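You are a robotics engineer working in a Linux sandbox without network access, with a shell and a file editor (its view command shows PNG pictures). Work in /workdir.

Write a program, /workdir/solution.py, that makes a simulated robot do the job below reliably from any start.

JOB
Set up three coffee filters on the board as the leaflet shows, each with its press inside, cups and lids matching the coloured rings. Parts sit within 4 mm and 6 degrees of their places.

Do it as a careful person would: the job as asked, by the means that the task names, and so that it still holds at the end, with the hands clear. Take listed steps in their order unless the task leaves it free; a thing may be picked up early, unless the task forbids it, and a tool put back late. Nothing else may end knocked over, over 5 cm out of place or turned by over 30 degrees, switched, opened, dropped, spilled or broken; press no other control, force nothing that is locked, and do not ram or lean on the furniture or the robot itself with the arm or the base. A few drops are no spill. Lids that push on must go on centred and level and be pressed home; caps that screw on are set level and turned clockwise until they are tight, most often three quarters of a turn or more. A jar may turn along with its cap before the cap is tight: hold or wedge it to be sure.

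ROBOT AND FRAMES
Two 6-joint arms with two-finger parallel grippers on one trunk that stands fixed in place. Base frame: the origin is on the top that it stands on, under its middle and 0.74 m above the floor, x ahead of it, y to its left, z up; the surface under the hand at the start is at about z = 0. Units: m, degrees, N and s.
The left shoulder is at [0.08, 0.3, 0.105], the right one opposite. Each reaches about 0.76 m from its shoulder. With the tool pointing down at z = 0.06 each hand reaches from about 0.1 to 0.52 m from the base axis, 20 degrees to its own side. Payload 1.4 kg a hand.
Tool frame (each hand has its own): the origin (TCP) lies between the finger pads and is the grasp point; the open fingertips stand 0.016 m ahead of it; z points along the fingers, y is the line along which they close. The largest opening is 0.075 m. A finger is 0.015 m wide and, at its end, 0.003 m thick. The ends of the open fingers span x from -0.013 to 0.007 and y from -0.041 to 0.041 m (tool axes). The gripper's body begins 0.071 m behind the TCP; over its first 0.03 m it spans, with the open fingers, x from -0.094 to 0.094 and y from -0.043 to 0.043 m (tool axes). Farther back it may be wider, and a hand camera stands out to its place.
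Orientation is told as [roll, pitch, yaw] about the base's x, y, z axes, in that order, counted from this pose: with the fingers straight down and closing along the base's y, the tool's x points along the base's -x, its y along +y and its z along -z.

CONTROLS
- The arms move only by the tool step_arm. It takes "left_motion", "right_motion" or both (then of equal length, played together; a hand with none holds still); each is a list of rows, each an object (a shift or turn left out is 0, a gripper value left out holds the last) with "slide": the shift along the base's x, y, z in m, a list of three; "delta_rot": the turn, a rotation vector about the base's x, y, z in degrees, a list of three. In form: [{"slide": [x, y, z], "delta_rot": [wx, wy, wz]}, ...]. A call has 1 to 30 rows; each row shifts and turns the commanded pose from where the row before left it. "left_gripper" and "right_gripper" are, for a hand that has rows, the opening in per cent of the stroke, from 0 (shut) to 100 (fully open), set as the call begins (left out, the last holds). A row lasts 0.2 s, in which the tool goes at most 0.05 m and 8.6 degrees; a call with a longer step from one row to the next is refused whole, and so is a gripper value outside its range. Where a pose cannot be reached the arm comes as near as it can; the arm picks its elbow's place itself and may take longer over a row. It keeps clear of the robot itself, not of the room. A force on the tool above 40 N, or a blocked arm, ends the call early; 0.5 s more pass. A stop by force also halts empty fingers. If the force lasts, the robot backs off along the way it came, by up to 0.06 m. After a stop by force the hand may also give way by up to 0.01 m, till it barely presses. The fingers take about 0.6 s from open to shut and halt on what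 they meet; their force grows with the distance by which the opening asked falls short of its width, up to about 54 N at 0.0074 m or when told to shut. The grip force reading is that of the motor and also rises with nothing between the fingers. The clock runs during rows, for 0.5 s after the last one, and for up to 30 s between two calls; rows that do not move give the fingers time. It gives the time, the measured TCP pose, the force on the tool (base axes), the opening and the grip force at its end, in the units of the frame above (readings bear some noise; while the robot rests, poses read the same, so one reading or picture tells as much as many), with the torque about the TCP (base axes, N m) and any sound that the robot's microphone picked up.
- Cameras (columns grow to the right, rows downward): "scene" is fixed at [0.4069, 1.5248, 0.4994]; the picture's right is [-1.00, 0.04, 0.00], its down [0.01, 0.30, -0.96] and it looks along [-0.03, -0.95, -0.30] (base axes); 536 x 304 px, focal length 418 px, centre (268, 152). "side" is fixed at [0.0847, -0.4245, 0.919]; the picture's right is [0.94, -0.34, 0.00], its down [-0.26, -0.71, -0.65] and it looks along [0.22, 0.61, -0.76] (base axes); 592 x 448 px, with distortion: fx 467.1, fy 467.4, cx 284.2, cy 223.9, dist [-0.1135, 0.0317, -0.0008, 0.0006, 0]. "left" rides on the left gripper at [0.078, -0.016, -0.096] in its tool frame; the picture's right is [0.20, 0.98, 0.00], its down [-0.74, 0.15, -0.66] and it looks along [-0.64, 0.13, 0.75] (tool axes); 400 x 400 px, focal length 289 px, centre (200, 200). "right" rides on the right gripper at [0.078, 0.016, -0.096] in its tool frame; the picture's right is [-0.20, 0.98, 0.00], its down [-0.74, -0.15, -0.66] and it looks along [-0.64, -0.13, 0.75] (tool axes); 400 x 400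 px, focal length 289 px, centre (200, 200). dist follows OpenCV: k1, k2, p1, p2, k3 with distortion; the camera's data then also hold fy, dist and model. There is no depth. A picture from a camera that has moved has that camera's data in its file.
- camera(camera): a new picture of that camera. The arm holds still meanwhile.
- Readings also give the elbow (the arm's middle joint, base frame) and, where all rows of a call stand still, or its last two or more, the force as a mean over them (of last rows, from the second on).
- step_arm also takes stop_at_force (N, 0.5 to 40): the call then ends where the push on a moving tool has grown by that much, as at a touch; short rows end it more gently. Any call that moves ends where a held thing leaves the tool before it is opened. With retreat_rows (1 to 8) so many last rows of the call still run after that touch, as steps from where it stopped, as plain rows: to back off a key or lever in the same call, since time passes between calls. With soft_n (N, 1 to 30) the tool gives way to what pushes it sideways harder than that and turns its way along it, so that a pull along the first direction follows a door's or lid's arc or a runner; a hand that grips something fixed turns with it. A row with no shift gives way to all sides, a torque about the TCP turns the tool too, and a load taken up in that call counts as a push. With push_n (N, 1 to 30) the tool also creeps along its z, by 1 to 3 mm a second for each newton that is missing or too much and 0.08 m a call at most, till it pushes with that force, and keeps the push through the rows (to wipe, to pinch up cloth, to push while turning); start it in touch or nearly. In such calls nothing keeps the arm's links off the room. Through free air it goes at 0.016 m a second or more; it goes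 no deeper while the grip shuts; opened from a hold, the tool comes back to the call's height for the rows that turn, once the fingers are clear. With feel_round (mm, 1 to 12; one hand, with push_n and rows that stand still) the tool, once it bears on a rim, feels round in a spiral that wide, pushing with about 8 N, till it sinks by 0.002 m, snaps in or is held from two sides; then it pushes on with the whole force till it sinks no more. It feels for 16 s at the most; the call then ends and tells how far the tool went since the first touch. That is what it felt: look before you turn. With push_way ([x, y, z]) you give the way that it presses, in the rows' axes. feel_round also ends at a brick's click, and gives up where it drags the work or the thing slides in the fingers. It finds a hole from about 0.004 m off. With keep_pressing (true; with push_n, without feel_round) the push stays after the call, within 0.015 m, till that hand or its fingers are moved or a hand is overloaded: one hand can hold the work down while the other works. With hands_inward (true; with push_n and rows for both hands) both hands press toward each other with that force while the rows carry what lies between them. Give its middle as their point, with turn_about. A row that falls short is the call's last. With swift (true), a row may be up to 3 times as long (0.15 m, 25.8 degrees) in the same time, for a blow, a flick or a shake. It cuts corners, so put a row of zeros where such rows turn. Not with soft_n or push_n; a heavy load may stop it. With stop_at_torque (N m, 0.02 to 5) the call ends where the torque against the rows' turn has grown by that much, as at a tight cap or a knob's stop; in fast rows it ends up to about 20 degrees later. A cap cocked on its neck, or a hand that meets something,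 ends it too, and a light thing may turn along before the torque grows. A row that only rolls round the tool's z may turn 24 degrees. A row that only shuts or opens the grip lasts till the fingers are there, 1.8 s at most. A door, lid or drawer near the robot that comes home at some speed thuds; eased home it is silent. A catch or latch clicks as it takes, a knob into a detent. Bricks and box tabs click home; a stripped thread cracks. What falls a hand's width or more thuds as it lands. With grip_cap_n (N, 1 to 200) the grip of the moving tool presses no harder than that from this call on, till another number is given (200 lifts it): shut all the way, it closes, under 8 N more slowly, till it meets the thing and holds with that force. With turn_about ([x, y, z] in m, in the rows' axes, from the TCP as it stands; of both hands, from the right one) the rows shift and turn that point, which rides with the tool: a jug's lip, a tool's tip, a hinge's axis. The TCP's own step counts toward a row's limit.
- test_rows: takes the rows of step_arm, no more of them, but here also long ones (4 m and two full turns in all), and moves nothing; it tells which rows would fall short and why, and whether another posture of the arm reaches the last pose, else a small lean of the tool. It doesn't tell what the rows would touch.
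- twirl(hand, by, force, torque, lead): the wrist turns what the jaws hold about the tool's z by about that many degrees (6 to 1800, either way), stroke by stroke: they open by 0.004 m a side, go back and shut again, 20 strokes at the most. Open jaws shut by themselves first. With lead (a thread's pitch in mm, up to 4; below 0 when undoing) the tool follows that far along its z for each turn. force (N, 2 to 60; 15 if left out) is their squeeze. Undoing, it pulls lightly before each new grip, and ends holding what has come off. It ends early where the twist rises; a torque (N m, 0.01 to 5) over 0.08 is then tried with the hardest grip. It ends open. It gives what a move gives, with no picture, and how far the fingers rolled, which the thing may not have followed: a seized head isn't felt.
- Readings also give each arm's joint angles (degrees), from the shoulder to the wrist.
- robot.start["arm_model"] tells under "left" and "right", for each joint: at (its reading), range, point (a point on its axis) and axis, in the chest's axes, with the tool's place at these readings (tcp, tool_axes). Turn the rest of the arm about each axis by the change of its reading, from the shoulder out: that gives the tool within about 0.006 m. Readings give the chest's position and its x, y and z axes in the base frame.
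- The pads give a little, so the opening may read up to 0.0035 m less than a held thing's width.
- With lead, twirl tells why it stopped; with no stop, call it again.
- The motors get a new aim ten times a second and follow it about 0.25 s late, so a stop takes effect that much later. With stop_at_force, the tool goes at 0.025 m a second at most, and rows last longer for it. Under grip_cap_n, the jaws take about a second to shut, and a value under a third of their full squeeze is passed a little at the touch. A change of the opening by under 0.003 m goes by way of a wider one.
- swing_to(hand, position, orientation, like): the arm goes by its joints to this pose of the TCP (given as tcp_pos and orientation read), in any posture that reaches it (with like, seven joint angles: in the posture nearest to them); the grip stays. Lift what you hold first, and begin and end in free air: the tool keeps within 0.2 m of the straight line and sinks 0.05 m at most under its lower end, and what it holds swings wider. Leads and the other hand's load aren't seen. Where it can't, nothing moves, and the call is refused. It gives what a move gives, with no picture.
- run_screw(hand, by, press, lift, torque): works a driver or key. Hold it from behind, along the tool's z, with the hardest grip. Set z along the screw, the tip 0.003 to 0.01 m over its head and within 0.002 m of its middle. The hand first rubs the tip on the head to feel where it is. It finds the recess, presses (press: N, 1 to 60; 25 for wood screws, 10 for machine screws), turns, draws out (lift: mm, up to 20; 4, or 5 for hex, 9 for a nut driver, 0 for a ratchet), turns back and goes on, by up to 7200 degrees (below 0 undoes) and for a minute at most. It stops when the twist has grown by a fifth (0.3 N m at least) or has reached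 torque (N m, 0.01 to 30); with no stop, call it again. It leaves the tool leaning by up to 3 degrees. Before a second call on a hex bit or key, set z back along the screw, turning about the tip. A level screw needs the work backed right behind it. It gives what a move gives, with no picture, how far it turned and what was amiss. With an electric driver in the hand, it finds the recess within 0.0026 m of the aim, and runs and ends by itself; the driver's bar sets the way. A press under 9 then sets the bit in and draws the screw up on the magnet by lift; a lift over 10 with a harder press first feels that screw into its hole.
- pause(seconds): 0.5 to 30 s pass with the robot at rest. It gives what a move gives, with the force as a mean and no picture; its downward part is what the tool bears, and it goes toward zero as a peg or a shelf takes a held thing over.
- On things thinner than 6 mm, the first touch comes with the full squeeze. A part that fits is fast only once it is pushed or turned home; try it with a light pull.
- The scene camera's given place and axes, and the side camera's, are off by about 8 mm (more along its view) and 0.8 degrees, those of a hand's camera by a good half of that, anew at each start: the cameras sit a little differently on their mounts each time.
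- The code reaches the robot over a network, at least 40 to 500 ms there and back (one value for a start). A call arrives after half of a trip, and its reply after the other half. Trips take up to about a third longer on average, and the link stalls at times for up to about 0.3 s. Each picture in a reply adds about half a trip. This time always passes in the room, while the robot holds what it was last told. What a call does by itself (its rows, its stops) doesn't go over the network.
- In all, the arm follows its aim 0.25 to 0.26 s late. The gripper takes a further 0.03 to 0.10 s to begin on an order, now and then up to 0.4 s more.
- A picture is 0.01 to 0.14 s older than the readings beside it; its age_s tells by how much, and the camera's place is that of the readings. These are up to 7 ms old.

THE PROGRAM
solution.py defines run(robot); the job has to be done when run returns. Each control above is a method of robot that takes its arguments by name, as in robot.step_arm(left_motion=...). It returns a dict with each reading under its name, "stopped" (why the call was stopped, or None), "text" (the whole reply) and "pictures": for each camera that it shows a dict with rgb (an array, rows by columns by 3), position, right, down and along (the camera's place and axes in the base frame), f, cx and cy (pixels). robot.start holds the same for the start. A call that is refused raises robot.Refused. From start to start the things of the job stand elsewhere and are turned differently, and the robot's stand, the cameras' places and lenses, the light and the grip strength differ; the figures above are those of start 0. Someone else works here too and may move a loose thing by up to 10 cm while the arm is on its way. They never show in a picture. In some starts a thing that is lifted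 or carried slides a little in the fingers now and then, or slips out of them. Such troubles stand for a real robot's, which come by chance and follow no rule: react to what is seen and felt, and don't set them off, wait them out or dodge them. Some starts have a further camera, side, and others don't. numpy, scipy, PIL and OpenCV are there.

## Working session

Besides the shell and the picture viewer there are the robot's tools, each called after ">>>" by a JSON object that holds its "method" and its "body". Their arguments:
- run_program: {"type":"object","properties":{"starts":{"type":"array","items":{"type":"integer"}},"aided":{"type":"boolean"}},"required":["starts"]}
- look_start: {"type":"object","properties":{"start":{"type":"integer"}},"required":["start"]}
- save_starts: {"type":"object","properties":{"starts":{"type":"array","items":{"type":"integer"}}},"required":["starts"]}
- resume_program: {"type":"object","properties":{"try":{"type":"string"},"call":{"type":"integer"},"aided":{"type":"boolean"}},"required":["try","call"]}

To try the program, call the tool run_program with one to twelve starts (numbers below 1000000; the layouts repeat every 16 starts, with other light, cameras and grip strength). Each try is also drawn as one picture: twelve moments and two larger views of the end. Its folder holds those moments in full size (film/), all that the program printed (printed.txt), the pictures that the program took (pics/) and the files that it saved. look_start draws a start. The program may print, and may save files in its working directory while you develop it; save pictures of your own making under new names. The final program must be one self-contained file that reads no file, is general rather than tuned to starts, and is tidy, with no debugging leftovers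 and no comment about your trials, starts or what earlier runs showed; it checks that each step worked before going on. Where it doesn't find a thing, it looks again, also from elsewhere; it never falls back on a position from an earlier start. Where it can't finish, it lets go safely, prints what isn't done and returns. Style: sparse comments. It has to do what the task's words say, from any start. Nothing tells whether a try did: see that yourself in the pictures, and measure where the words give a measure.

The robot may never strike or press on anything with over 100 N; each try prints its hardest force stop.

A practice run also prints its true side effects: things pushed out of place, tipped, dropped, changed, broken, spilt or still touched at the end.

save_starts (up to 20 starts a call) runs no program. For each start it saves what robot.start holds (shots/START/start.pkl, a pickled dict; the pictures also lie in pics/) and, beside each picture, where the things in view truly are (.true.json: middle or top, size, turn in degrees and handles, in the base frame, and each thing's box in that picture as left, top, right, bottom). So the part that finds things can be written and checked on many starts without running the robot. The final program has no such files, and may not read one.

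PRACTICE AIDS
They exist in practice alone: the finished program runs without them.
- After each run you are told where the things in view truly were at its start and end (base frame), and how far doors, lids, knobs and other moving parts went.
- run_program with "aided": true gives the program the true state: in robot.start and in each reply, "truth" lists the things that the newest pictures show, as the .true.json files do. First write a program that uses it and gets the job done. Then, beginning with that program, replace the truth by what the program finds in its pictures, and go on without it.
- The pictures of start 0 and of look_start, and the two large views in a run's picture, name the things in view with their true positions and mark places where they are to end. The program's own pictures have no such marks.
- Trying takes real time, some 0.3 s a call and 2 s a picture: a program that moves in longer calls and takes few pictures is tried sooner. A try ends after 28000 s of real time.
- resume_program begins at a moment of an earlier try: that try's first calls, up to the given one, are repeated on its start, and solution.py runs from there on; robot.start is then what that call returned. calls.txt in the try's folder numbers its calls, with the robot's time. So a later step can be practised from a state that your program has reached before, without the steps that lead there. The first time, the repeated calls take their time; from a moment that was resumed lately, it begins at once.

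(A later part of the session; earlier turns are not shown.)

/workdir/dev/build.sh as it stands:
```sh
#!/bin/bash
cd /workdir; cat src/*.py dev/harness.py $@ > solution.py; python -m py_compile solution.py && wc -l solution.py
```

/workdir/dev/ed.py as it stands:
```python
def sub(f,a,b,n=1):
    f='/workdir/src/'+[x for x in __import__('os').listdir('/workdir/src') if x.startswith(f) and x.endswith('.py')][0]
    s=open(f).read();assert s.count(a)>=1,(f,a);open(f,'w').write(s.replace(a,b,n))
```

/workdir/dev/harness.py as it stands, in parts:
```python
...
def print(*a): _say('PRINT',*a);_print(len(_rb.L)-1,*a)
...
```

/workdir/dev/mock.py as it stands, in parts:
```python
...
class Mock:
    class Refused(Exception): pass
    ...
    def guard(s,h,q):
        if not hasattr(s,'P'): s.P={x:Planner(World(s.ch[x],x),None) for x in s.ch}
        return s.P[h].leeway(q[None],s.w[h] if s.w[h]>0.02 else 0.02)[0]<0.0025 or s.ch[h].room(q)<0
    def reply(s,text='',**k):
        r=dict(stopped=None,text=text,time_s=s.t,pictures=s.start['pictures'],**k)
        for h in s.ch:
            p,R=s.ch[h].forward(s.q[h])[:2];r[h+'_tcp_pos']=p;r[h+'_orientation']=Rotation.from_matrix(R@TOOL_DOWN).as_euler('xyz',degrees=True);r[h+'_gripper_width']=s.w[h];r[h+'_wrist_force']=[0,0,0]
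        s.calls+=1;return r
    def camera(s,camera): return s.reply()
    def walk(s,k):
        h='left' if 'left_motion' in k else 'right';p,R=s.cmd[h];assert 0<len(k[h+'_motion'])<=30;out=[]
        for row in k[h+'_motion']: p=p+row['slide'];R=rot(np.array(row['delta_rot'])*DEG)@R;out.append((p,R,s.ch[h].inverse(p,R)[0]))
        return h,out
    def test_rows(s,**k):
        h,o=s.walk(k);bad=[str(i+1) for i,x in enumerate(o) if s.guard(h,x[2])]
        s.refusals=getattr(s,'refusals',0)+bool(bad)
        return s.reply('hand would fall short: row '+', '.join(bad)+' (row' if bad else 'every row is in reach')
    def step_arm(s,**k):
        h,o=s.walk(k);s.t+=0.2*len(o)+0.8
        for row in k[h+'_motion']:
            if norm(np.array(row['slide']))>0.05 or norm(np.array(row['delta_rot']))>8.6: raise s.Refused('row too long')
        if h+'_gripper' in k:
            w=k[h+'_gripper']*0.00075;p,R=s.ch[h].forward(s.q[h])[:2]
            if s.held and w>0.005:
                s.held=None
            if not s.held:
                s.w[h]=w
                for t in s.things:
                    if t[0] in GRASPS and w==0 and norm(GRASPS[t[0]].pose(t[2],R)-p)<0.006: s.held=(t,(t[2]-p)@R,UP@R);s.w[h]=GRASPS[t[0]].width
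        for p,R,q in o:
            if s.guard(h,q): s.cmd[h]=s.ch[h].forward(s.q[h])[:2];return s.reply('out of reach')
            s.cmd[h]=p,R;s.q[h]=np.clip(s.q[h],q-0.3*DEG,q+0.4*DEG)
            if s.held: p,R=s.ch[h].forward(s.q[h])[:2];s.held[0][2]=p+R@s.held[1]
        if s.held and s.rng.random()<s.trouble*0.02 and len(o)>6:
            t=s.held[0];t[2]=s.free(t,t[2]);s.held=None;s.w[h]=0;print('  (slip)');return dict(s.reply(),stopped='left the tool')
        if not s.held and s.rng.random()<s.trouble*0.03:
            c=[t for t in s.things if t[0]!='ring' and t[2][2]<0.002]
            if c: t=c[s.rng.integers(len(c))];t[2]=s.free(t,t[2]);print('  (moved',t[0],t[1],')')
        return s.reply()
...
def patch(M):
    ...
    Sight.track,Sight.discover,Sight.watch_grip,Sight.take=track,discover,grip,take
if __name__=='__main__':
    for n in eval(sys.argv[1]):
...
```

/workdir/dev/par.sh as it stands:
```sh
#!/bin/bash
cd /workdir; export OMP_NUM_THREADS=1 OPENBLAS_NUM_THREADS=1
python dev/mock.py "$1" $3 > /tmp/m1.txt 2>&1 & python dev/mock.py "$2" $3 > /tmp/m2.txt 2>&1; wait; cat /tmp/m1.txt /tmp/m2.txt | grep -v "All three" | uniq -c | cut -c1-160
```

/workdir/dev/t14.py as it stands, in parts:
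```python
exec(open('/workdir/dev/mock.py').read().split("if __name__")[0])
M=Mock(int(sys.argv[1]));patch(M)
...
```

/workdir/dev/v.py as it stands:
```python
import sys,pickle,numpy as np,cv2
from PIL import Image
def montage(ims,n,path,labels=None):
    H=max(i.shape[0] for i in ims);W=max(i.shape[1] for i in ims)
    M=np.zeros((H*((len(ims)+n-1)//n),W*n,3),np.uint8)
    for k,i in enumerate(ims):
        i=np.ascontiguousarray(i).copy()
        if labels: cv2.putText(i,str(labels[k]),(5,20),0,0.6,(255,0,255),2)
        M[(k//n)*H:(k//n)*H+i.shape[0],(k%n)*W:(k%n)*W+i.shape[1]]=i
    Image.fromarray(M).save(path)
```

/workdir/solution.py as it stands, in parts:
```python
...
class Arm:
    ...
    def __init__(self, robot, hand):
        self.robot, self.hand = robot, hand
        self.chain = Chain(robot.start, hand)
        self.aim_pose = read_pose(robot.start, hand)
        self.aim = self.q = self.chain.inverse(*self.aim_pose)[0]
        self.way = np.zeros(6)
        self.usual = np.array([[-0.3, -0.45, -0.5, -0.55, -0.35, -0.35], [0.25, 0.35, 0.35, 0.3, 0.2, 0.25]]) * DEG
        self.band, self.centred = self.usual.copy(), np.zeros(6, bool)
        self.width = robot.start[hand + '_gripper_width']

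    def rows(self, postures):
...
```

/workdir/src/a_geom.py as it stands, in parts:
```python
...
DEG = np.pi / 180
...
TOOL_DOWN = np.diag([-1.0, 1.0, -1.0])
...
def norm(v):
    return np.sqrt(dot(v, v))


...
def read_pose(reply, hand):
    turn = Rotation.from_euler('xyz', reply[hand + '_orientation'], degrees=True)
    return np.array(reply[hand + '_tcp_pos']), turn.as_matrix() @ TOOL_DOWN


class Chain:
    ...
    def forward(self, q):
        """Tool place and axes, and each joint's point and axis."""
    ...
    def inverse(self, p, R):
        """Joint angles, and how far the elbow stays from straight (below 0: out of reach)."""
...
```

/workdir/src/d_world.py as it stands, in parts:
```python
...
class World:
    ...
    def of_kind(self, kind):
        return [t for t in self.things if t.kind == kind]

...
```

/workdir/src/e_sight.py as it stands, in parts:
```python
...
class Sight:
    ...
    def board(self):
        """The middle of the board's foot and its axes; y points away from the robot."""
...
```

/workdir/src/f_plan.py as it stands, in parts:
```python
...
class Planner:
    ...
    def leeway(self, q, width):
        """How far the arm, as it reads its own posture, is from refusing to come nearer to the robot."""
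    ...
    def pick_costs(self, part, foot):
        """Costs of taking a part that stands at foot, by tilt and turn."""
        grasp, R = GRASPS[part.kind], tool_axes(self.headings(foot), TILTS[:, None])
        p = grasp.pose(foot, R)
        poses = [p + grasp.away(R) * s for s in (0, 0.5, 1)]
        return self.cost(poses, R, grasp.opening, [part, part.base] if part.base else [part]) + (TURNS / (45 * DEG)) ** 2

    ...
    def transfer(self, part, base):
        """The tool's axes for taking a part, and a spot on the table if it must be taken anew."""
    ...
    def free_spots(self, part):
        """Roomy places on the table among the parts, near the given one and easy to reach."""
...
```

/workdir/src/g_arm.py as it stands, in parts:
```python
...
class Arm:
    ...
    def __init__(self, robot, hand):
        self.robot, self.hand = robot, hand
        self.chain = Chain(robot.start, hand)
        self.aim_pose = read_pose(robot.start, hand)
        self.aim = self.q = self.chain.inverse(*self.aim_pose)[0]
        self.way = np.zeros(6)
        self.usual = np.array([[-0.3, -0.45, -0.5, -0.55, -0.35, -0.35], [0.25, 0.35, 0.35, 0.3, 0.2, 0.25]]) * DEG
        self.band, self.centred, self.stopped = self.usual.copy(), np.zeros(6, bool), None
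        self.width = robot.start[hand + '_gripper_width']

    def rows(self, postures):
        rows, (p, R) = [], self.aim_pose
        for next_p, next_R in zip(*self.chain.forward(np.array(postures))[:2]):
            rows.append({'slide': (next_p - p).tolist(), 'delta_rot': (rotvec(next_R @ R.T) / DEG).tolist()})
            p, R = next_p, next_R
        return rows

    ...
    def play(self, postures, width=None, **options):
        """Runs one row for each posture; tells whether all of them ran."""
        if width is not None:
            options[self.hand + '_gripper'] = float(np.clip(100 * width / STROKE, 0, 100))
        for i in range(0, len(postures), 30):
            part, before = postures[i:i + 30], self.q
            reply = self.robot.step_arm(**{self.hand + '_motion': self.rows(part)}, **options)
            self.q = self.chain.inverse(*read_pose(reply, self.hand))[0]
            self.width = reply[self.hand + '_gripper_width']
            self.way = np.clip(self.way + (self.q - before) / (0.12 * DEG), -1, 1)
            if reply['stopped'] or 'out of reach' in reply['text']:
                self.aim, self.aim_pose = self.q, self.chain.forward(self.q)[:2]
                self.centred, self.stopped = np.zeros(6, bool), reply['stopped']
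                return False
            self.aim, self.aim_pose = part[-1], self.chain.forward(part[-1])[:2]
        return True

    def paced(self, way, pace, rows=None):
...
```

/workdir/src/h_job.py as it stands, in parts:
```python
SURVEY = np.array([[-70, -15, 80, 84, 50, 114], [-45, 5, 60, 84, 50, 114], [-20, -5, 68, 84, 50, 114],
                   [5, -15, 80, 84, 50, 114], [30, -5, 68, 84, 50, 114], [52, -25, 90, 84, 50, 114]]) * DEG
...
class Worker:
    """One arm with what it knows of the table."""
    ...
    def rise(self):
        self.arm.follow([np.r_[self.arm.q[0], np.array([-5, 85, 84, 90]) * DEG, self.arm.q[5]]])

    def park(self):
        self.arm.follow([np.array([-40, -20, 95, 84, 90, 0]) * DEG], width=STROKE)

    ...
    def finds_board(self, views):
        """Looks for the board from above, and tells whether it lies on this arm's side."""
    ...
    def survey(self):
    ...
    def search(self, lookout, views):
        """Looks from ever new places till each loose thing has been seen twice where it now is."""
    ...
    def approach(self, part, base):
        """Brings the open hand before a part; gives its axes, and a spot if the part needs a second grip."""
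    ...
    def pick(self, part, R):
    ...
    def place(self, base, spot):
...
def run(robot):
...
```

```bash
cd /workdir; export OMP_NUM_THREADS=1 OPENBLAS_NUM_THREADS=1; (timeout 500 python dev/mock.py "[8]" 1 v > /tmp/m8.txt 2>&1 &  timeout 500 python dev/mock.py "[4]" 1 v > /tmp/m4.txt 2>&1; wait); grep -n -B3 -A6 "fingers did not" /tmp/m8.txt | head -50; echo ----; grep -n -A14 "(slip)" /tmp/m4.txt | tail -40
```

```text
37-139 left red cup [-0.5 -0.  -0.7] True 0.0
38-  (moved lid gold )
39-148 grasp gold cup [ 5.3  0.6 11.6]
40:the fingers did not get round the gold cup
41-159 grasp gold cup [4.5 0.4 9.7]
42:the fingers did not get round the gold cup
43-170 grasp gold cup [4.4 0.4 9.6]
44:the fingers did not get round the gold cup
45-181 grasp gold cup [4.1 0.4 9.4]
46:the fingers did not get round the gold cup
47-192 grasp gold cup [3.7 0.3 8.7]
48:the fingers did not get round the gold cup
49-203 grasp gold cup [3.3 0.2 7.9]
50:the fingers did not get round the gold cup
51-214 grasp gold cup [2.9 0.2 7. ]
52:the fingers did not get round the gold cup
53-225 grasp gold cup [2.4 0.1 5.4]
54:the fingers did not get round the gold cup
55-gave up on the cup of the gold ring
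56-Not done: cup on the gold ring, cup on the green ring, press on the red ring, press on the gold ring, press on the green ring, lid on the red ring, lid on the gold ring, lid on the green ring
57-8 calls 227 t 338 cpu 73 refusals 0
----
58:  (slip)
59-the press slipped out
60-225 search press
61-228 search press
62-the press is out of reach
63-the press is out of reach
64-the press is out of reach
65-the press is out of reach
66-the press is out of reach
67-the press is out of reach
68-the press is out of reach
69-gave up on the press of the green ring
70-Not done: press on the green ring, lid on the red ring, lid on the gold ring, lid on the green ring
71-4 calls 231 t 341 cpu 110 refusals 0
```

```bash
cd /workdir; cat dev/lib.py; cat > dev/t15.py <<'E'
import sys
src=open('/workdir/dev/mock.py').read().split("if __name__")[0];exec(src)
M=Mock(8,8,1.0);patch(M)
class Done(BaseException): pass
def note(s,*a):
    if a[0]=='grasp' and norm(a[2])>0.004:
        print(a, s.arm.q/DEG, s.arm.aim/DEG, s.arm.band/DEG, s.arm.usual/DEG, s.arm.chain.limits.T/DEG, s.world.place(a[1]), s.planner.leeway(s.arm.q[None],0.075));raise Done
Worker.note=note
try: run(M)
except Done: pass
E
OMP_NUM_THREADS=1 timeout 300 python dev/t15.py
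```

```text
import sys,glob,pickle,time
sys.path.insert(0,'/workdir/dev')
from v import montage
for _f in sorted(glob.glob('/workdir/src/*.py')): exec(compile(open(_f).read(),_f,'exec'))
np.set_printoptions(precision=1,suppress=True,linewidth=200)
def dots(im,uv,col,f):
    for u in uv: cv2.circle(im,tuple((((u+0.5)*f-0.5)*16).round().astype(int).tolist()),int(16*(0.5 if f<2 else 1)),col,-1,cv2.LINE_AA,4)
def big(rgb,f): return cv2.resize(np.ascontiguousarray(rgb),None,fx=f,fy=f,interpolation=cv2.INTER_CUBIC)
def true_things(truth):
    out=[]
    for t in truth:
        n=t['name'].split();c=np.array(t['centre']);k=n[-1]
        if k in SHAPES: out.append((k,n[0] if n[0] in COLOURS else None,np.array([c[0],c[1],t['foot_top_z'][0]])))
        if k=='board':
            u=np.array([np.cos(np.radians(t['yaw'])),np.sin(np.radians(t['yaw'])),0])
            out+=[('ring',None,np.r_[c[:2],0]+u*0.105*i) for i in(-1,0,1)]
    return out
def overlay(rgb,log,seen,f=1):
    im=big(rgb,f)
    for t,fit in log:
        if not hasattr(fit,'dbg'): continue
        line,o,w,g=fit.dbg;used=any(fit is x for x in seen.values())
        dots(im,line.uv[g>0.3],(0,0,255) if used else (0,255,255),f);dots(im,line.uv[g<=0.3],(255,0,255),f)
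        u=(line.uv.mean(0)*f).astype(int);cv2.putText(im,'%s %.2f'%((t.kind[0] if isinstance(t,Thing) else t[0][0].upper()+str(t[1])[:1]),fit.quality),(int(u[0])-15,int(line.uv[:,1].max()*f)+10),0,0.35*f**.5,(0,0,0) if used else (255,0,0),1,cv2.LINE_AA)
    return im
  (slip)
the glass slipped out
  (moved lid gold )
  (slip)
the red cup slipped out
  (moved press None )
  (moved lid gold )
('grasp', <__main__.Thing object at 0x7fc6c8bd99d0>, array([0., 0., 0.])) [-10.3  64.   37.1  34.   90.   -0.1] [-10.4  65.1  34.3  35.1  89.9  -0.2] [[-0.4  0.5 -1.2  0.4 -0.5 -0.5]
 [ 0.3  1.5 -0.6  1.1  0.3  0.2]] [[-0.3 -0.1 -0.6 -0.2 -0.5 -0.4]
 [ 0.2  0.9  0.   0.5  0.3  0.2]] [[-148.  -88.    2.  -88.    2. -118.]
 [ 173.  118.  175.   88.  178.  118.]] [0.7 0.4 0. ] [0.2]
```

```bash
cd /workdir; cat > dev/t16.py <<'E'
import sys
src=open('/workdir/dev/mock.py').read().split("if __name__")[0];exec(src)
n=int(sys.argv[1]);M=Mock(n,n,1.0);patch(M)
class Done(BaseException): pass
_a=Worker.approach
def ap(s,part,base):
    try: return _a(s,part,base)
    except Setback as e:
        if 'reach' in str(e):
            W=s.world
            for t in W.things: print(t,(W.place(t)*1000).round(), t.found,t.misses,'<<<' if t is part else '')
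            pk=s.planner.pick_costs(part,W.place(part));print('pick',pk.min(1).round(1));print(s.planner.free_spots(part));print(s.planner.transfer(part,base))
            print(s.sight.board());raise Done
        raise
Worker.approach=ap
try: run(M)
except Done: pass
E
export OMP_NUM_THREADS=1; (timeout 400 python dev/t16.py 4 > /tmp/a4.txt 2>&1 & timeout 400 python dev/t16.py 12 > /tmp/a12.txt 2>&1; wait); cat /tmp/a4.txt /tmp/a12.txt
```

```text
  (slip)
the press slipped out
red ring [459. 283.   0.] True 0 
gold ring [385. 209.   0.] True 0 
green ring [311. 135.   0.] True 0 
glass [310. 135.  19.] True 0 
glass [459. 283.  18.] True 0 
glass [385. 209.  19.] True 0 
red cup [459. 283.  87.] True 0 
gold cup [384. 209.  87.] True 0 
green cup [310. 135.  87.] True 0 
press [374.  65.   0.] True 0 <<<
press [385. 209. 109.] True 0 
press [459. 283. 109.] True 0 
red lid [206. 220.   0.] True 0 
gold lid [113. 111.   0.] True 0 
green lid [345. 447.   0.] True 0 
pick [inf inf inf inf inf inf inf inf inf inf inf inf inf inf inf inf inf inf inf inf inf inf inf inf inf inf inf inf inf inf inf inf inf inf inf inf inf inf]
[array([ 0.2, -0. ,  0. ]), array([0.5, 0.5, 0. ]), array([ 0.3, -0. ,  0. ]), array([0.2, 0. , 0. ]), array([0.5, 0.5, 0. ]), array([0.6, 0.4, 0. ])]
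(None, None)
(array([0.4, 0.2, 0. ]), array([[-0.7,  0.7,  0. ],
       [-0.7, -0.7,  0. ],
       [-0. ,  0. ,  1. ]]))
  (moved cup gold )
  (moved press None )
  (moved press None )
  (slip)
the press slipped out
red ring [495. 247.   0.] True 0 
gold ring [421. 173.   0.] True 0 
green ring [347.  99.   0.] True 0 
glass [346.  99.  19.] True 0 
glass [421. 173.  19.] True 0 
glass [495. 247.  18.] True 0 
red cup [495. 247.  87.] True 0 
gold cup [420. 173.  87.] True 0 
green cup [346.  99.  87.] True 0 
press [353. 311.   0.] True 0 
press [315. 217.   0.] True 0 
press [575. 176.   0.] True 0 <<<
red lid [228. 179.   0.] True 0 
gold lid [194.  70.   0.] True 0 
green lid [583. 397.   0.] True 0 
pick [inf inf inf inf inf inf inf inf inf inf inf inf inf inf inf inf inf inf inf inf inf inf inf inf inf inf inf inf inf inf inf inf inf inf inf inf inf inf]
[array([0.4, 0.4, 0. ]), array([0.5, 0.5, 0. ]), array([ 0.3, -0.1,  0. ]), array([ 0.2, -0.1,  0. ]), array([0.4, 0.4, 0. ]), array([0.4, 0.4, 0. ])]
(None, None)
(array([0.4, 0.2, 0. ]), array([[-0.7,  0.7,  0. ],
       [-0.7, -0.7,  0. ],
       [-0. ,  0. ,  1. ]]))
```

```bash
cd /workdir; ls runs/011_start4 runs/009_start4; head -c 1500 runs/011_start4/printed.txt; echo; head -c 1200 runs/009_start4/printed.txt; cat dev/p_self2.py | head -60; grep -h "STOP" runs/00[78]*/notes.txt | cut -c1-260 | head
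```

```text
runs/009_start4:
calls.txt
film
film.png
pics
printed.txt
self.pkl
solution.py

runs/011_start4:
calls.txt
film
film.png
pics
printed.txt
self.pkl
solution.py


def run(robot):
    import pickle
    ws=[Worker(robot,h) for h in ('left','right')]
    for w in ws: w.rise()
    out=[]
    cases={'left':[('cup',0.052,0.148),('cup',0.016,0.174),('lid',0.106,0.175),('cup',0.073,0.067)],'right':[('press',0.17,-0.25),('glass',0.104,-0.165),('glass',0.054,-0.095)]}
    for w,o in (ws,ws[::-1]):
        o.park();ch=w.arm.chain
        for kind,x,y in cases[w.hand]:
            g=GRASPS[kind];foot=np.array([x,y,0])
            w.arm.follow([np.array([10,-20,95,84,90,0])*DEG],width=g.opening)
            for turn in range(-105,106,15):
                for tilt in (-14,-6,2,10,18,28,40):
                    R=tool_axes(heading(foot-ch.foot)+turn*DEG,tilt*DEG);dz=np.r_[0.1,0.07,np.arange(0.048,-0.021,-0.004)]
                    q,s=ch.inverse(g.pose(foot,R)+dz[:,None]*UP,R);ok=np.minimum(ch.room(q),s)>0.5*DEG
                    if not ok[-6]: continue
                    q,dz=q[ok],dz[ok];q=np.r_[w.arm.q+np.linspace(0,1,8)[1:-1,None]*(q[0]-w.arm.q),q]
                    out.append((w.hand,kind,x,y,turn,tilt,np.r_[[0.2]*6,dz],q,robot.test_rows(**{w.hand+'_motion':w.arm.rows(q)})['text'],g.opening))
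    pickle.dump((robot.start,out),open('self.pkl','wb'))
101 t196 STOP None ["left hand out of reach, approached as far as the arm can: row 4 (row 4: the arm would meet the robot's body; short by 0.005 m and 0.0 degrees)"]
104 t205 STOP None ["left hand out of reach, approached as far as the arm can: row 3 (row 3: the arm would meet the robot's body; short by 0.004 m and 0.0 degrees)"]
107 t209 STOP None ["left hand out of reach, approached as far as the arm can: row 4 (row 4: the arm would meet the robot's body; short by 0.008 m and 0.0 degrees)"]
110 t214 STOP None ["left hand out of reach, approached as far as the arm can: row 4 (row 4: the arm would meet the robot's body; short by 0.007 m and 0.0 degrees)"]
113 t218 STOP None ["left hand out of reach, approached as far as the arm can: row 3 (row 3: the arm would meet the robot's body; short by 0.003 m and 0.0 degrees)"]
116 t223 STOP None ["left hand out of reach, approached as far as the arm can: row 3 (row 3: the arm would meet the robot's body; short by 0.004 m and 0.0 degrees)"]
119 t228 STOP None ["left hand out of reach, approached as far as the arm can: row 4 (row 4: the arm would meet the robot's body; short by 0.007 m and 0.0 degrees)"]
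122 t232 STOP None ["left hand out of reach, approached as far as the arm can: row 4 (row 4: the arm would meet the robot's body; short by 0.006 m and 0.0 degrees)"]
```

```bash
cd /workdir; cat > dev/p_sync.py <<'E'

def run(robot):
    ws=[Worker(robot,h) for h in ('left','right')]
    for w in ws: w.rise()
    w=ws[0];ws[1].park();A=w.arm
    def gauge(tag):
        o=[]
        for d in ([1.5,0,0],[0,1.5,0],[0,0,1.5]):
            t=robot.test_rows(left_motion=[{'slide':d}])['text'];o.append(re.search(r'short by ([\d.]+)',t)[1])
        r=robot.pause(seconds=0.5);_print(tag,o,'aim',A.aim_pose[0].round(4),'read',r['left_tcp_pos'],r['left_orientation'],r['time_s'])
        return r
    Worker.note=lambda *a:None
    w.finds_board(SURVEY[2:4]);w.survey()
    ring=w.world.of_kind('ring')[0];part=w.world.of_kind('glass')[0]
    R,spot=w.approach(part,ring);w.pick(part,R)
    r=gauge('held')
    p,R=A.aim_pose;o=Rotation.from_matrix(R@TOOL_DOWN).as_euler('xyz',degrees=True)
    r=robot.swing_to(hand='left',position=p.tolist(),orientation=o.tolist());_print(r['text'][:300]);gauge('swing aim')
    r=robot.step_arm(left_motion=[{'slide':[0,0,-0.005]}]*10,stop_at_force=6);_print(r['stopped'],r['text'][:200]);gauge('force stop')
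    r=robot.swing_to(hand='left',position=p.tolist(),orientation=o.tolist());_print(r['text'][:200]);gauge('swing aim')
    r=robot.step_arm(left_motion=[{'slide':[0,0,-0.005]}]*4);gauge('down20')
    r=robot.step_arm(left_motion=[{'slide':[0,0,0.002]}]*25,grip_cap_n=1);_print(r['stopped'],r['text'][:500]);gauge('weak')
    r=robot.step_arm(left_motion=[{'slide':[0,0,0.0]}]*3,left_gripper=100);r=gauge('open')
    r=robot.swing_to(hand='left',position=r['left_tcp_pos'],orientation=r['left_orientation']);_print(r['text'][:200]);gauge('swing read')
E
dev/build.sh dev/p_sync.py
```

```text
1644 solution.py
```

>>> {"method": "run_program", "body": {"starts": [0], "aided": true}}

```text
start 0: the program crashed; ended at 14 s after 5 calls; force stops 0; side effects: none; picture: runs/012_start0/film.png
truly, at the start (base frame, m): milk glass middle [0.412, 0.58, 0.038], turned -125.0 degrees; red filter cup middle [0.223, 0.058, 0.029], turned -134.0 degrees; filter press middle [0.299, 0.34, 0.014], turned -118.0 degrees; red filter lid middle [0.219, 0.21, 0.014], turned -133.0 degrees; milk glass middle [0.262, -0.047, 0.038], turned -143.0 degrees; gold filter cup middle [0.638, 0.337, 0.029], turned -161.0 degrees; filter press middle [0.264, 0.269, 0.014], turned -139.0 degrees; gold filter lid middle [0.163, 0.125, 0.014], turned -125.0 degrees; milk glass middle [0.531, 0.382, 0.038], turned -145.0 degrees; green filter cup middle [0.127, -0.067, 0.029], turned -144.0 degrees; filter press middle [0.342, 0.411, 0.014], turned -119.0 degrees; green filter lid middle [0.465, 0.471, 0.014], turned -138.0 degrees; coffee board middle [0.385, 0.209, 0.016], turned -135.0 degrees; condensed milk tin middle [0.364, -0.421, 0.043], turned -117.0 degrees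; roast coffee tin middle [0.293, -0.491, 0.043], turned -113.0 degrees; leaflet middle [0.676, 0.03, 0.133], turned -139.0 degrees
truly, at the end (base frame, m): milk glass middle [0.412, 0.58, 0.038], turned -125.0 degrees; red filter cup middle [0.223, 0.058, 0.029], turned -134.0 degrees; filter press middle [0.299, 0.34, 0.014], turned -118.0 degrees; red filter lid middle [0.219, 0.21, 0.014], turned -133.0 degrees; milk glass middle [0.262, -0.047, 0.038], turned -143.0 degrees; gold filter cup middle [0.638, 0.337, 0.029], turned -161.0 degrees; filter press middle [0.264, 0.269, 0.014], turned -139.0 degrees; gold filter lid middle [0.163, 0.125, 0.014], turned -125.0 degrees; milk glass middle [0.531, 0.382, 0.038], turned -145.0 degrees; green filter cup middle [0.127, -0.067, 0.029], turned -144.0 degrees; filter press middle [0.342, 0.411, 0.014], turned -119.0 degrees; green filter lid middle [0.465, 0.471, 0.014], turned -138.0 degrees; roast coffee tin middle [0.293, -0.491, 0.043], turned -113.0 degrees; condensed milk tin middle [0.364, -0.421, 0.043], turned -117.0 degrees; coffee board middle [0.385, 0.209, 0.016], turned -135.0 degrees; peppercorn tin middle [0.032, -0.753, 0.043], turned -157.0 degrees
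Traceback (most recent call last):
  File "solution.py", line 1633, in run
    w.finds_board(SURVEY[2:4]);w.survey()
    ~~~~~~~~~~~~~^^^^^^^^^^^^^
  File "solution.py", line 1328, in finds_board
    self.look(SHAPES)
    ~~~~~~~~~^^^^^^^^
  File "solution.py", line 1608, in _look2
    b=_state(self);r=_look(self,*a,**k);i=len(_rb.L)-1;e=_state(self);del e['P']
                                              ^^^^^
AttributeError: 'NoneType' object has no attribute 'L'
```

```bash
cd /workdir; sed -i 's/^    ws=\[Worker/    Worker.look=_look\n    ws=[Worker/' dev/p_sync.py; dev/build.sh dev/p_sync.py; sed -i "s/print('  (slip)');return/print('  (slip)');s.cmd[h]=s.ch[h].forward(s.q[h])[:2];return/" dev/mock.py
```

```text
1645 solution.py
```

>>> {"method": "run_program", "body": {"starts": [0], "aided": true}}

```text
start 0: the program ran to its end; ended at 98 s after 70 calls; force stops 0; side effects: none; picture: runs/013_start0/film.png
truly, at the start (base frame, m): milk glass middle [0.412, 0.58, 0.038], turned -125.0 degrees; red filter cup middle [0.223, 0.058, 0.029], turned -134.0 degrees; filter press middle [0.299, 0.34, 0.014], turned -118.0 degrees; red filter lid middle [0.219, 0.21, 0.014], turned -133.0 degrees; milk glass middle [0.262, -0.047, 0.038], turned -143.0 degrees; gold filter cup middle [0.638, 0.337, 0.029], turned -161.0 degrees; filter press middle [0.264, 0.269, 0.014], turned -139.0 degrees; gold filter lid middle [0.163, 0.125, 0.014], turned -125.0 degrees; milk glass middle [0.531, 0.382, 0.038], turned -145.0 degrees; green filter cup middle [0.127, -0.067, 0.029], turned -144.0 degrees; filter press middle [0.342, 0.411, 0.014], turned -119.0 degrees; green filter lid middle [0.465, 0.471, 0.014], turned -138.0 degrees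; coffee board middle [0.385, 0.209, 0.016], turned -135.0 degrees; condensed milk tin middle [0.364, -0.421, 0.043], turned -117.0 degrees; roast coffee tin middle [0.293, -0.491, 0.043], turned -113.0 degrees; leaflet middle [0.676, 0.03, 0.133], turned -139.0 degrees
truly, at the end (base frame, m): milk glass middle [0.412, 0.58, 0.038], turned -125.0 degrees; red filter cup middle [0.223, 0.058, 0.029], turned -134.0 degrees; filter press middle [0.299, 0.34, 0.014], turned -118.0 degrees; red filter lid middle [0.219, 0.21, 0.014], turned -133.0 degrees; milk glass middle [0.262, -0.047, 0.038], turned -143.0 degrees; gold filter cup middle [0.638, 0.337, 0.029], turned -161.0 degrees; filter press middle [0.264, 0.269, 0.014], turned -139.0 degrees; gold filter lid middle [0.163, 0.125, 0.014], turned -125.0 degrees; milk glass middle [0.52, 0.38, 0.038], turned -145.0 degrees; green filter cup middle [0.127, -0.067, 0.029], turned -144.0 degrees; filter press middle [0.342, 0.411, 0.014], turned -119.0 degrees; green filter lid middle [0.465, 0.471, 0.014], turned -138.0 degrees; roast coffee tin middle [0.293, -0.491, 0.043], turned -113.0 degrees; coffee board middle [0.385, 0.209, 0.016], turned -135.0 degrees; condensed milk tin middle [0.364, -0.421, 0.043], turned -117.0 degrees; leaflet middle [0.676, 0.03, 0.133], turned -139.0 degrees
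held ['1.435', '1.313', '1.4'] aim [0.5212 0.3802 0.0909] read [0.5184, 0.3797, 0.0755] [2.1, -20.0, 7.3] 75.6
time_s: 76.4
left_tcp_pos: [0.5185, 0.3792, 0.0768]
left_orientation: [2.1, -20.1, 7.3]
left_wrist_force: [0.2, 0.6, -2.9]
left_wrist_torque: [-0.01, 0.01, 0.01]
left_gripper_width: 0.0566
left_grasp_force: 22.4
left_joint angles: [-9.1, 35.0, 0.0, 69.7, 55.2, 91.5, -1.7]
left_elbow: [0.228, 0.3263,
swing aim ['1.434', '1.311', '1.399'] aim [0.5212 0.3802 0.0909] read [0.5185, 0.3794, 0.0768] [2.1, -20.1, 7.3] 77.7
stopped in row 3 (left hand): the force on the tool changed by as much as was asked; the commanded pose now lies on the row's line, as far along as the tool got time_s: 78.8
left_tcp_pos: [0.5185, 0.3796, 0.0716]
left_orientation: [2.1, -20.3, 7.4]
left_wrist_force: [2.3, 0.7, -0.8]
left_wrist_torque: [0.0, 0.01, -0.03]
left_gripper_width: 0.0566
left_grasp_f
force stop ['1.427', '1.298', '1.384'] aim [0.5212 0.3802 0.0909] read [0.5185, 0.3797, 0.0684] [2.2, -20.3, 7.1] 80.1
time_s: 80.9
left_tcp_pos: [0.5173, 0.3792, 0.0773]
left_orientation: [2.2, -20.0, 7.1]
left_wrist_force: [-0.5, 0.6, -2.8]
left_wrist_torque: [0.0, -0.01, 0.03]
left_gripper_width: 0.0566
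left_grasp_
swing aim ['1.434', '1.311', '1.399'] aim [0.5212 0.3802 0.0909] read [0.5175, 0.3796, 0.0786] [2.2, -20.0, 7.1] 82.1
down20 ['1.425', '1.293', '1.378'] aim [0.5212 0.3802 0.0909] read [0.5177, 0.3798, 0.0647] [2.2, -20.3, 7.1] 84.8
None time_s: 91.6
left_tcp_pos: [0.5186, 0.3803, 0.116]
left_orientation: [2.2, -21.1, 7.1]
left_wrist_force: [-3.9, -0.5, -2.6]
left_wrist_torque: [-0.01, -0.02, 0.04]
left_gripper_width: 0.057
left_grasp_force: 5.4
left_joint angles: [-9.2, 34.6, 0.0, 61.5, 62.8, 91.4, -2.0]
left_elbow: [0.2263, 0.3263, 0.3224]
right_tcp_pos: [0.2099, -0.426, 0.2329]
right_orientation: [-0.2, -21.3, -39.7]
right_wrist_force: [1.0, 0.6, -0.1]
right_wrist_torque: [0.0, 0.04, 0.0]
right_gripper_width: 0.0753
right_gra
weak ['1.45', '1.341', '1.429'] aim [0.5212 0.3802 0.0909] read [0.5187, 0.38, 0.1159] [2.1, -21.1, 7.1] 92.9
open ['1.45', '1.341', '1.429'] aim [0.5212 0.3802 0.0909] read [0.5187, 0.3802, 0.1163] [2.1, -21.1, 7.1] 95.5
time_s: 96.3
left_tcp_pos: [0.5184, 0.3802, 0.1162]
left_orientation: [2.1, -21.0, 7.1]
left_wrist_force: [1.0, 0.2, 0.2]
left_wrist_torque: [0.03, 0.0, 0.01]
left_gripper_width: 0.0749
left_grasp_for
swing read ['1.449', '1.338', '1.427'] aim [0.5212 0.3802 0.0909] read [0.5184, 0.3802, 0.1162] [2.1, -21.0, 7.1] 97.5
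```

```bash
cd /workdir; cat > /tmp/e.py <<'E'
exec(open('/workdir/dev/ed.py').read())
sub('g','''        self.band, self.centred, self.stopped = self.usual.copy(), np.zeros(6, bool), None
''','''        self.band, self.centred = self.usual.copy(), np.zeros(6, bool)
        self.stopped, self.adrift = None, False
''')
sub('g','''            part, before = postures[i:i + 30], self.q
            reply = self.robot.step_arm(**{self.hand + '_motion': self.rows(part)}, **options)
            self.q = self.chain.inverse(*read_pose(reply, self.hand))[0]
            self.width = reply[self.hand + '_gripper_width']
            self.way = np.clip(self.way + (self.q - before) / (0.12 * DEG), -1, 1)
            if reply['stopped'] or 'out of reach' in reply['text']:
                self.aim, self.aim_pose = self.q, self.chain.forward(self.q)[:2]
                self.centred, self.stopped = np.zeros(6, bool), reply['stopped']
                return False
            self.aim, self.aim_pose = part[-1], self.chain.forward(part[-1])[:2]
        return True
''','''            part = postures[i:i + 30]
            reply = self.robot.step_arm(**{self.hand + '_motion': self.rows(part)}, **options)
            self.read(reply)
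            short = reply['stopped'] or 'out of reach' in reply['text']
            self.aim = self.q + self.band.mean(0) if short else part[-1]
            self.aim_pose = self.chain.forward(self.aim)[:2]
            if short or self.adrift:
                self.anchor(reply)
            if short:
                self.centred, self.stopped = np.zeros(6, bool), reply['stopped']
                return False
        return True

    def read(self, reply):
        before, self.q = self.q, self.chain.inverse(*read_pose(reply, self.hand))[0]
        self.width = reply[self.hand + '_gripper_width']
        self.way = np.clip(self.way + (self.q - before) / (0.12 * DEG), -1, 1)

    def anchor(self, reply):
        """A call that ends early leaves the commanded pose unknown; this sets it outright."""
        p, R = self.aim_pose
        angles = Rotation.from_matrix(R @ TOOL_DOWN).as_euler('xyz', degrees=True)
        try:
            self.read(self.robot.swing_to(hand=self.hand, position=p.tolist(), orientation=angles.tolist(),
                                          like=list(reply[self.hand + '_joint angles'])))
            self.adrift = False
        except self.robot.Refused:
            self.adrift = True
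''')
s=open('/workdir/dev/mock.py').read()
s=s.replace("r[h+'_wrist_force']=[0,0,0]","r[h+'_wrist_force']=[0,0,0];r[h+'_joint angles']=[0]*7")
s=s.replace("    def walk(s,k):","""    def swing_to(s,hand,position,orientation,like):
        c=read_pose({hand+'_tcp_pos':position,hand+'_orientation':orientation},hand)
        if s.guard(hand,s.ch[hand].inverse(*c)[0]): raise s.Refused('no')
        s.cmd[hand]=c;return s.reply()
    def walk(s,k):""")
open('/workdir/dev/mock.py','w').write(s)
E
python /tmp/e.py; python - <<'E'
import pickle
d=pickle.load(open('/workdir/shots/0/start.pkl','rb'));print([k for k in d])
E
timeout 550 dev/par.sh "[8,9]" "[2,10]" 1
```

```text
['stopped', 'text', 'time_s', 'left_tcp_pos', 'left_orientation', 'left_wrist_force', 'left_wrist_torque', 'left_gripper_width', 'left_grasp_force', 'left_joint angles', 'left_elbow', 'right_tcp_pos', 'right_orientation', 'right_wrist_force', 'right_wrist_torque', 'right_gripper_width', 'right_grasp_force', 'right_joint angles', 'right_elbow', 'chest position', 'chest axes', 'pictures', 'arm_model']
      1   (slip)
      1 the glass slipped out
      1   (moved lid gold )
      1 8 calls 313 t 463 cpu 49 refusals 0
      1   (moved cup green )
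      1   (slip)
      1 the glass slipped out
      1   (moved press None )
      1 the press is not where it was
      1   (moved lid green )
      1 the green lid is not where it was
      1 9 calls 322 t 477 cpu 35 refusals 0
      1   (moved press None )
      1 the press is not where it was
      1   (slip)
      1 the press slipped out
      1   (moved lid green )
      1 the arm was stopped
      1 2 calls 326 t 492 cpu 55 refusals 1
      1   (slip)
      1 the press slipped out
      7 the press is out of reach
      1 gave up on the press of the gold ring
      1 Not done: press on the gold ring, press on the green ring, lid on the red ring, lid on the gold ring, lid on the green ring
      1 10 calls 196 t 302 cpu 77 refusals 0
```

```bash
cd /workdir; dev/build.sh
```

```text
1638 solution.py
```

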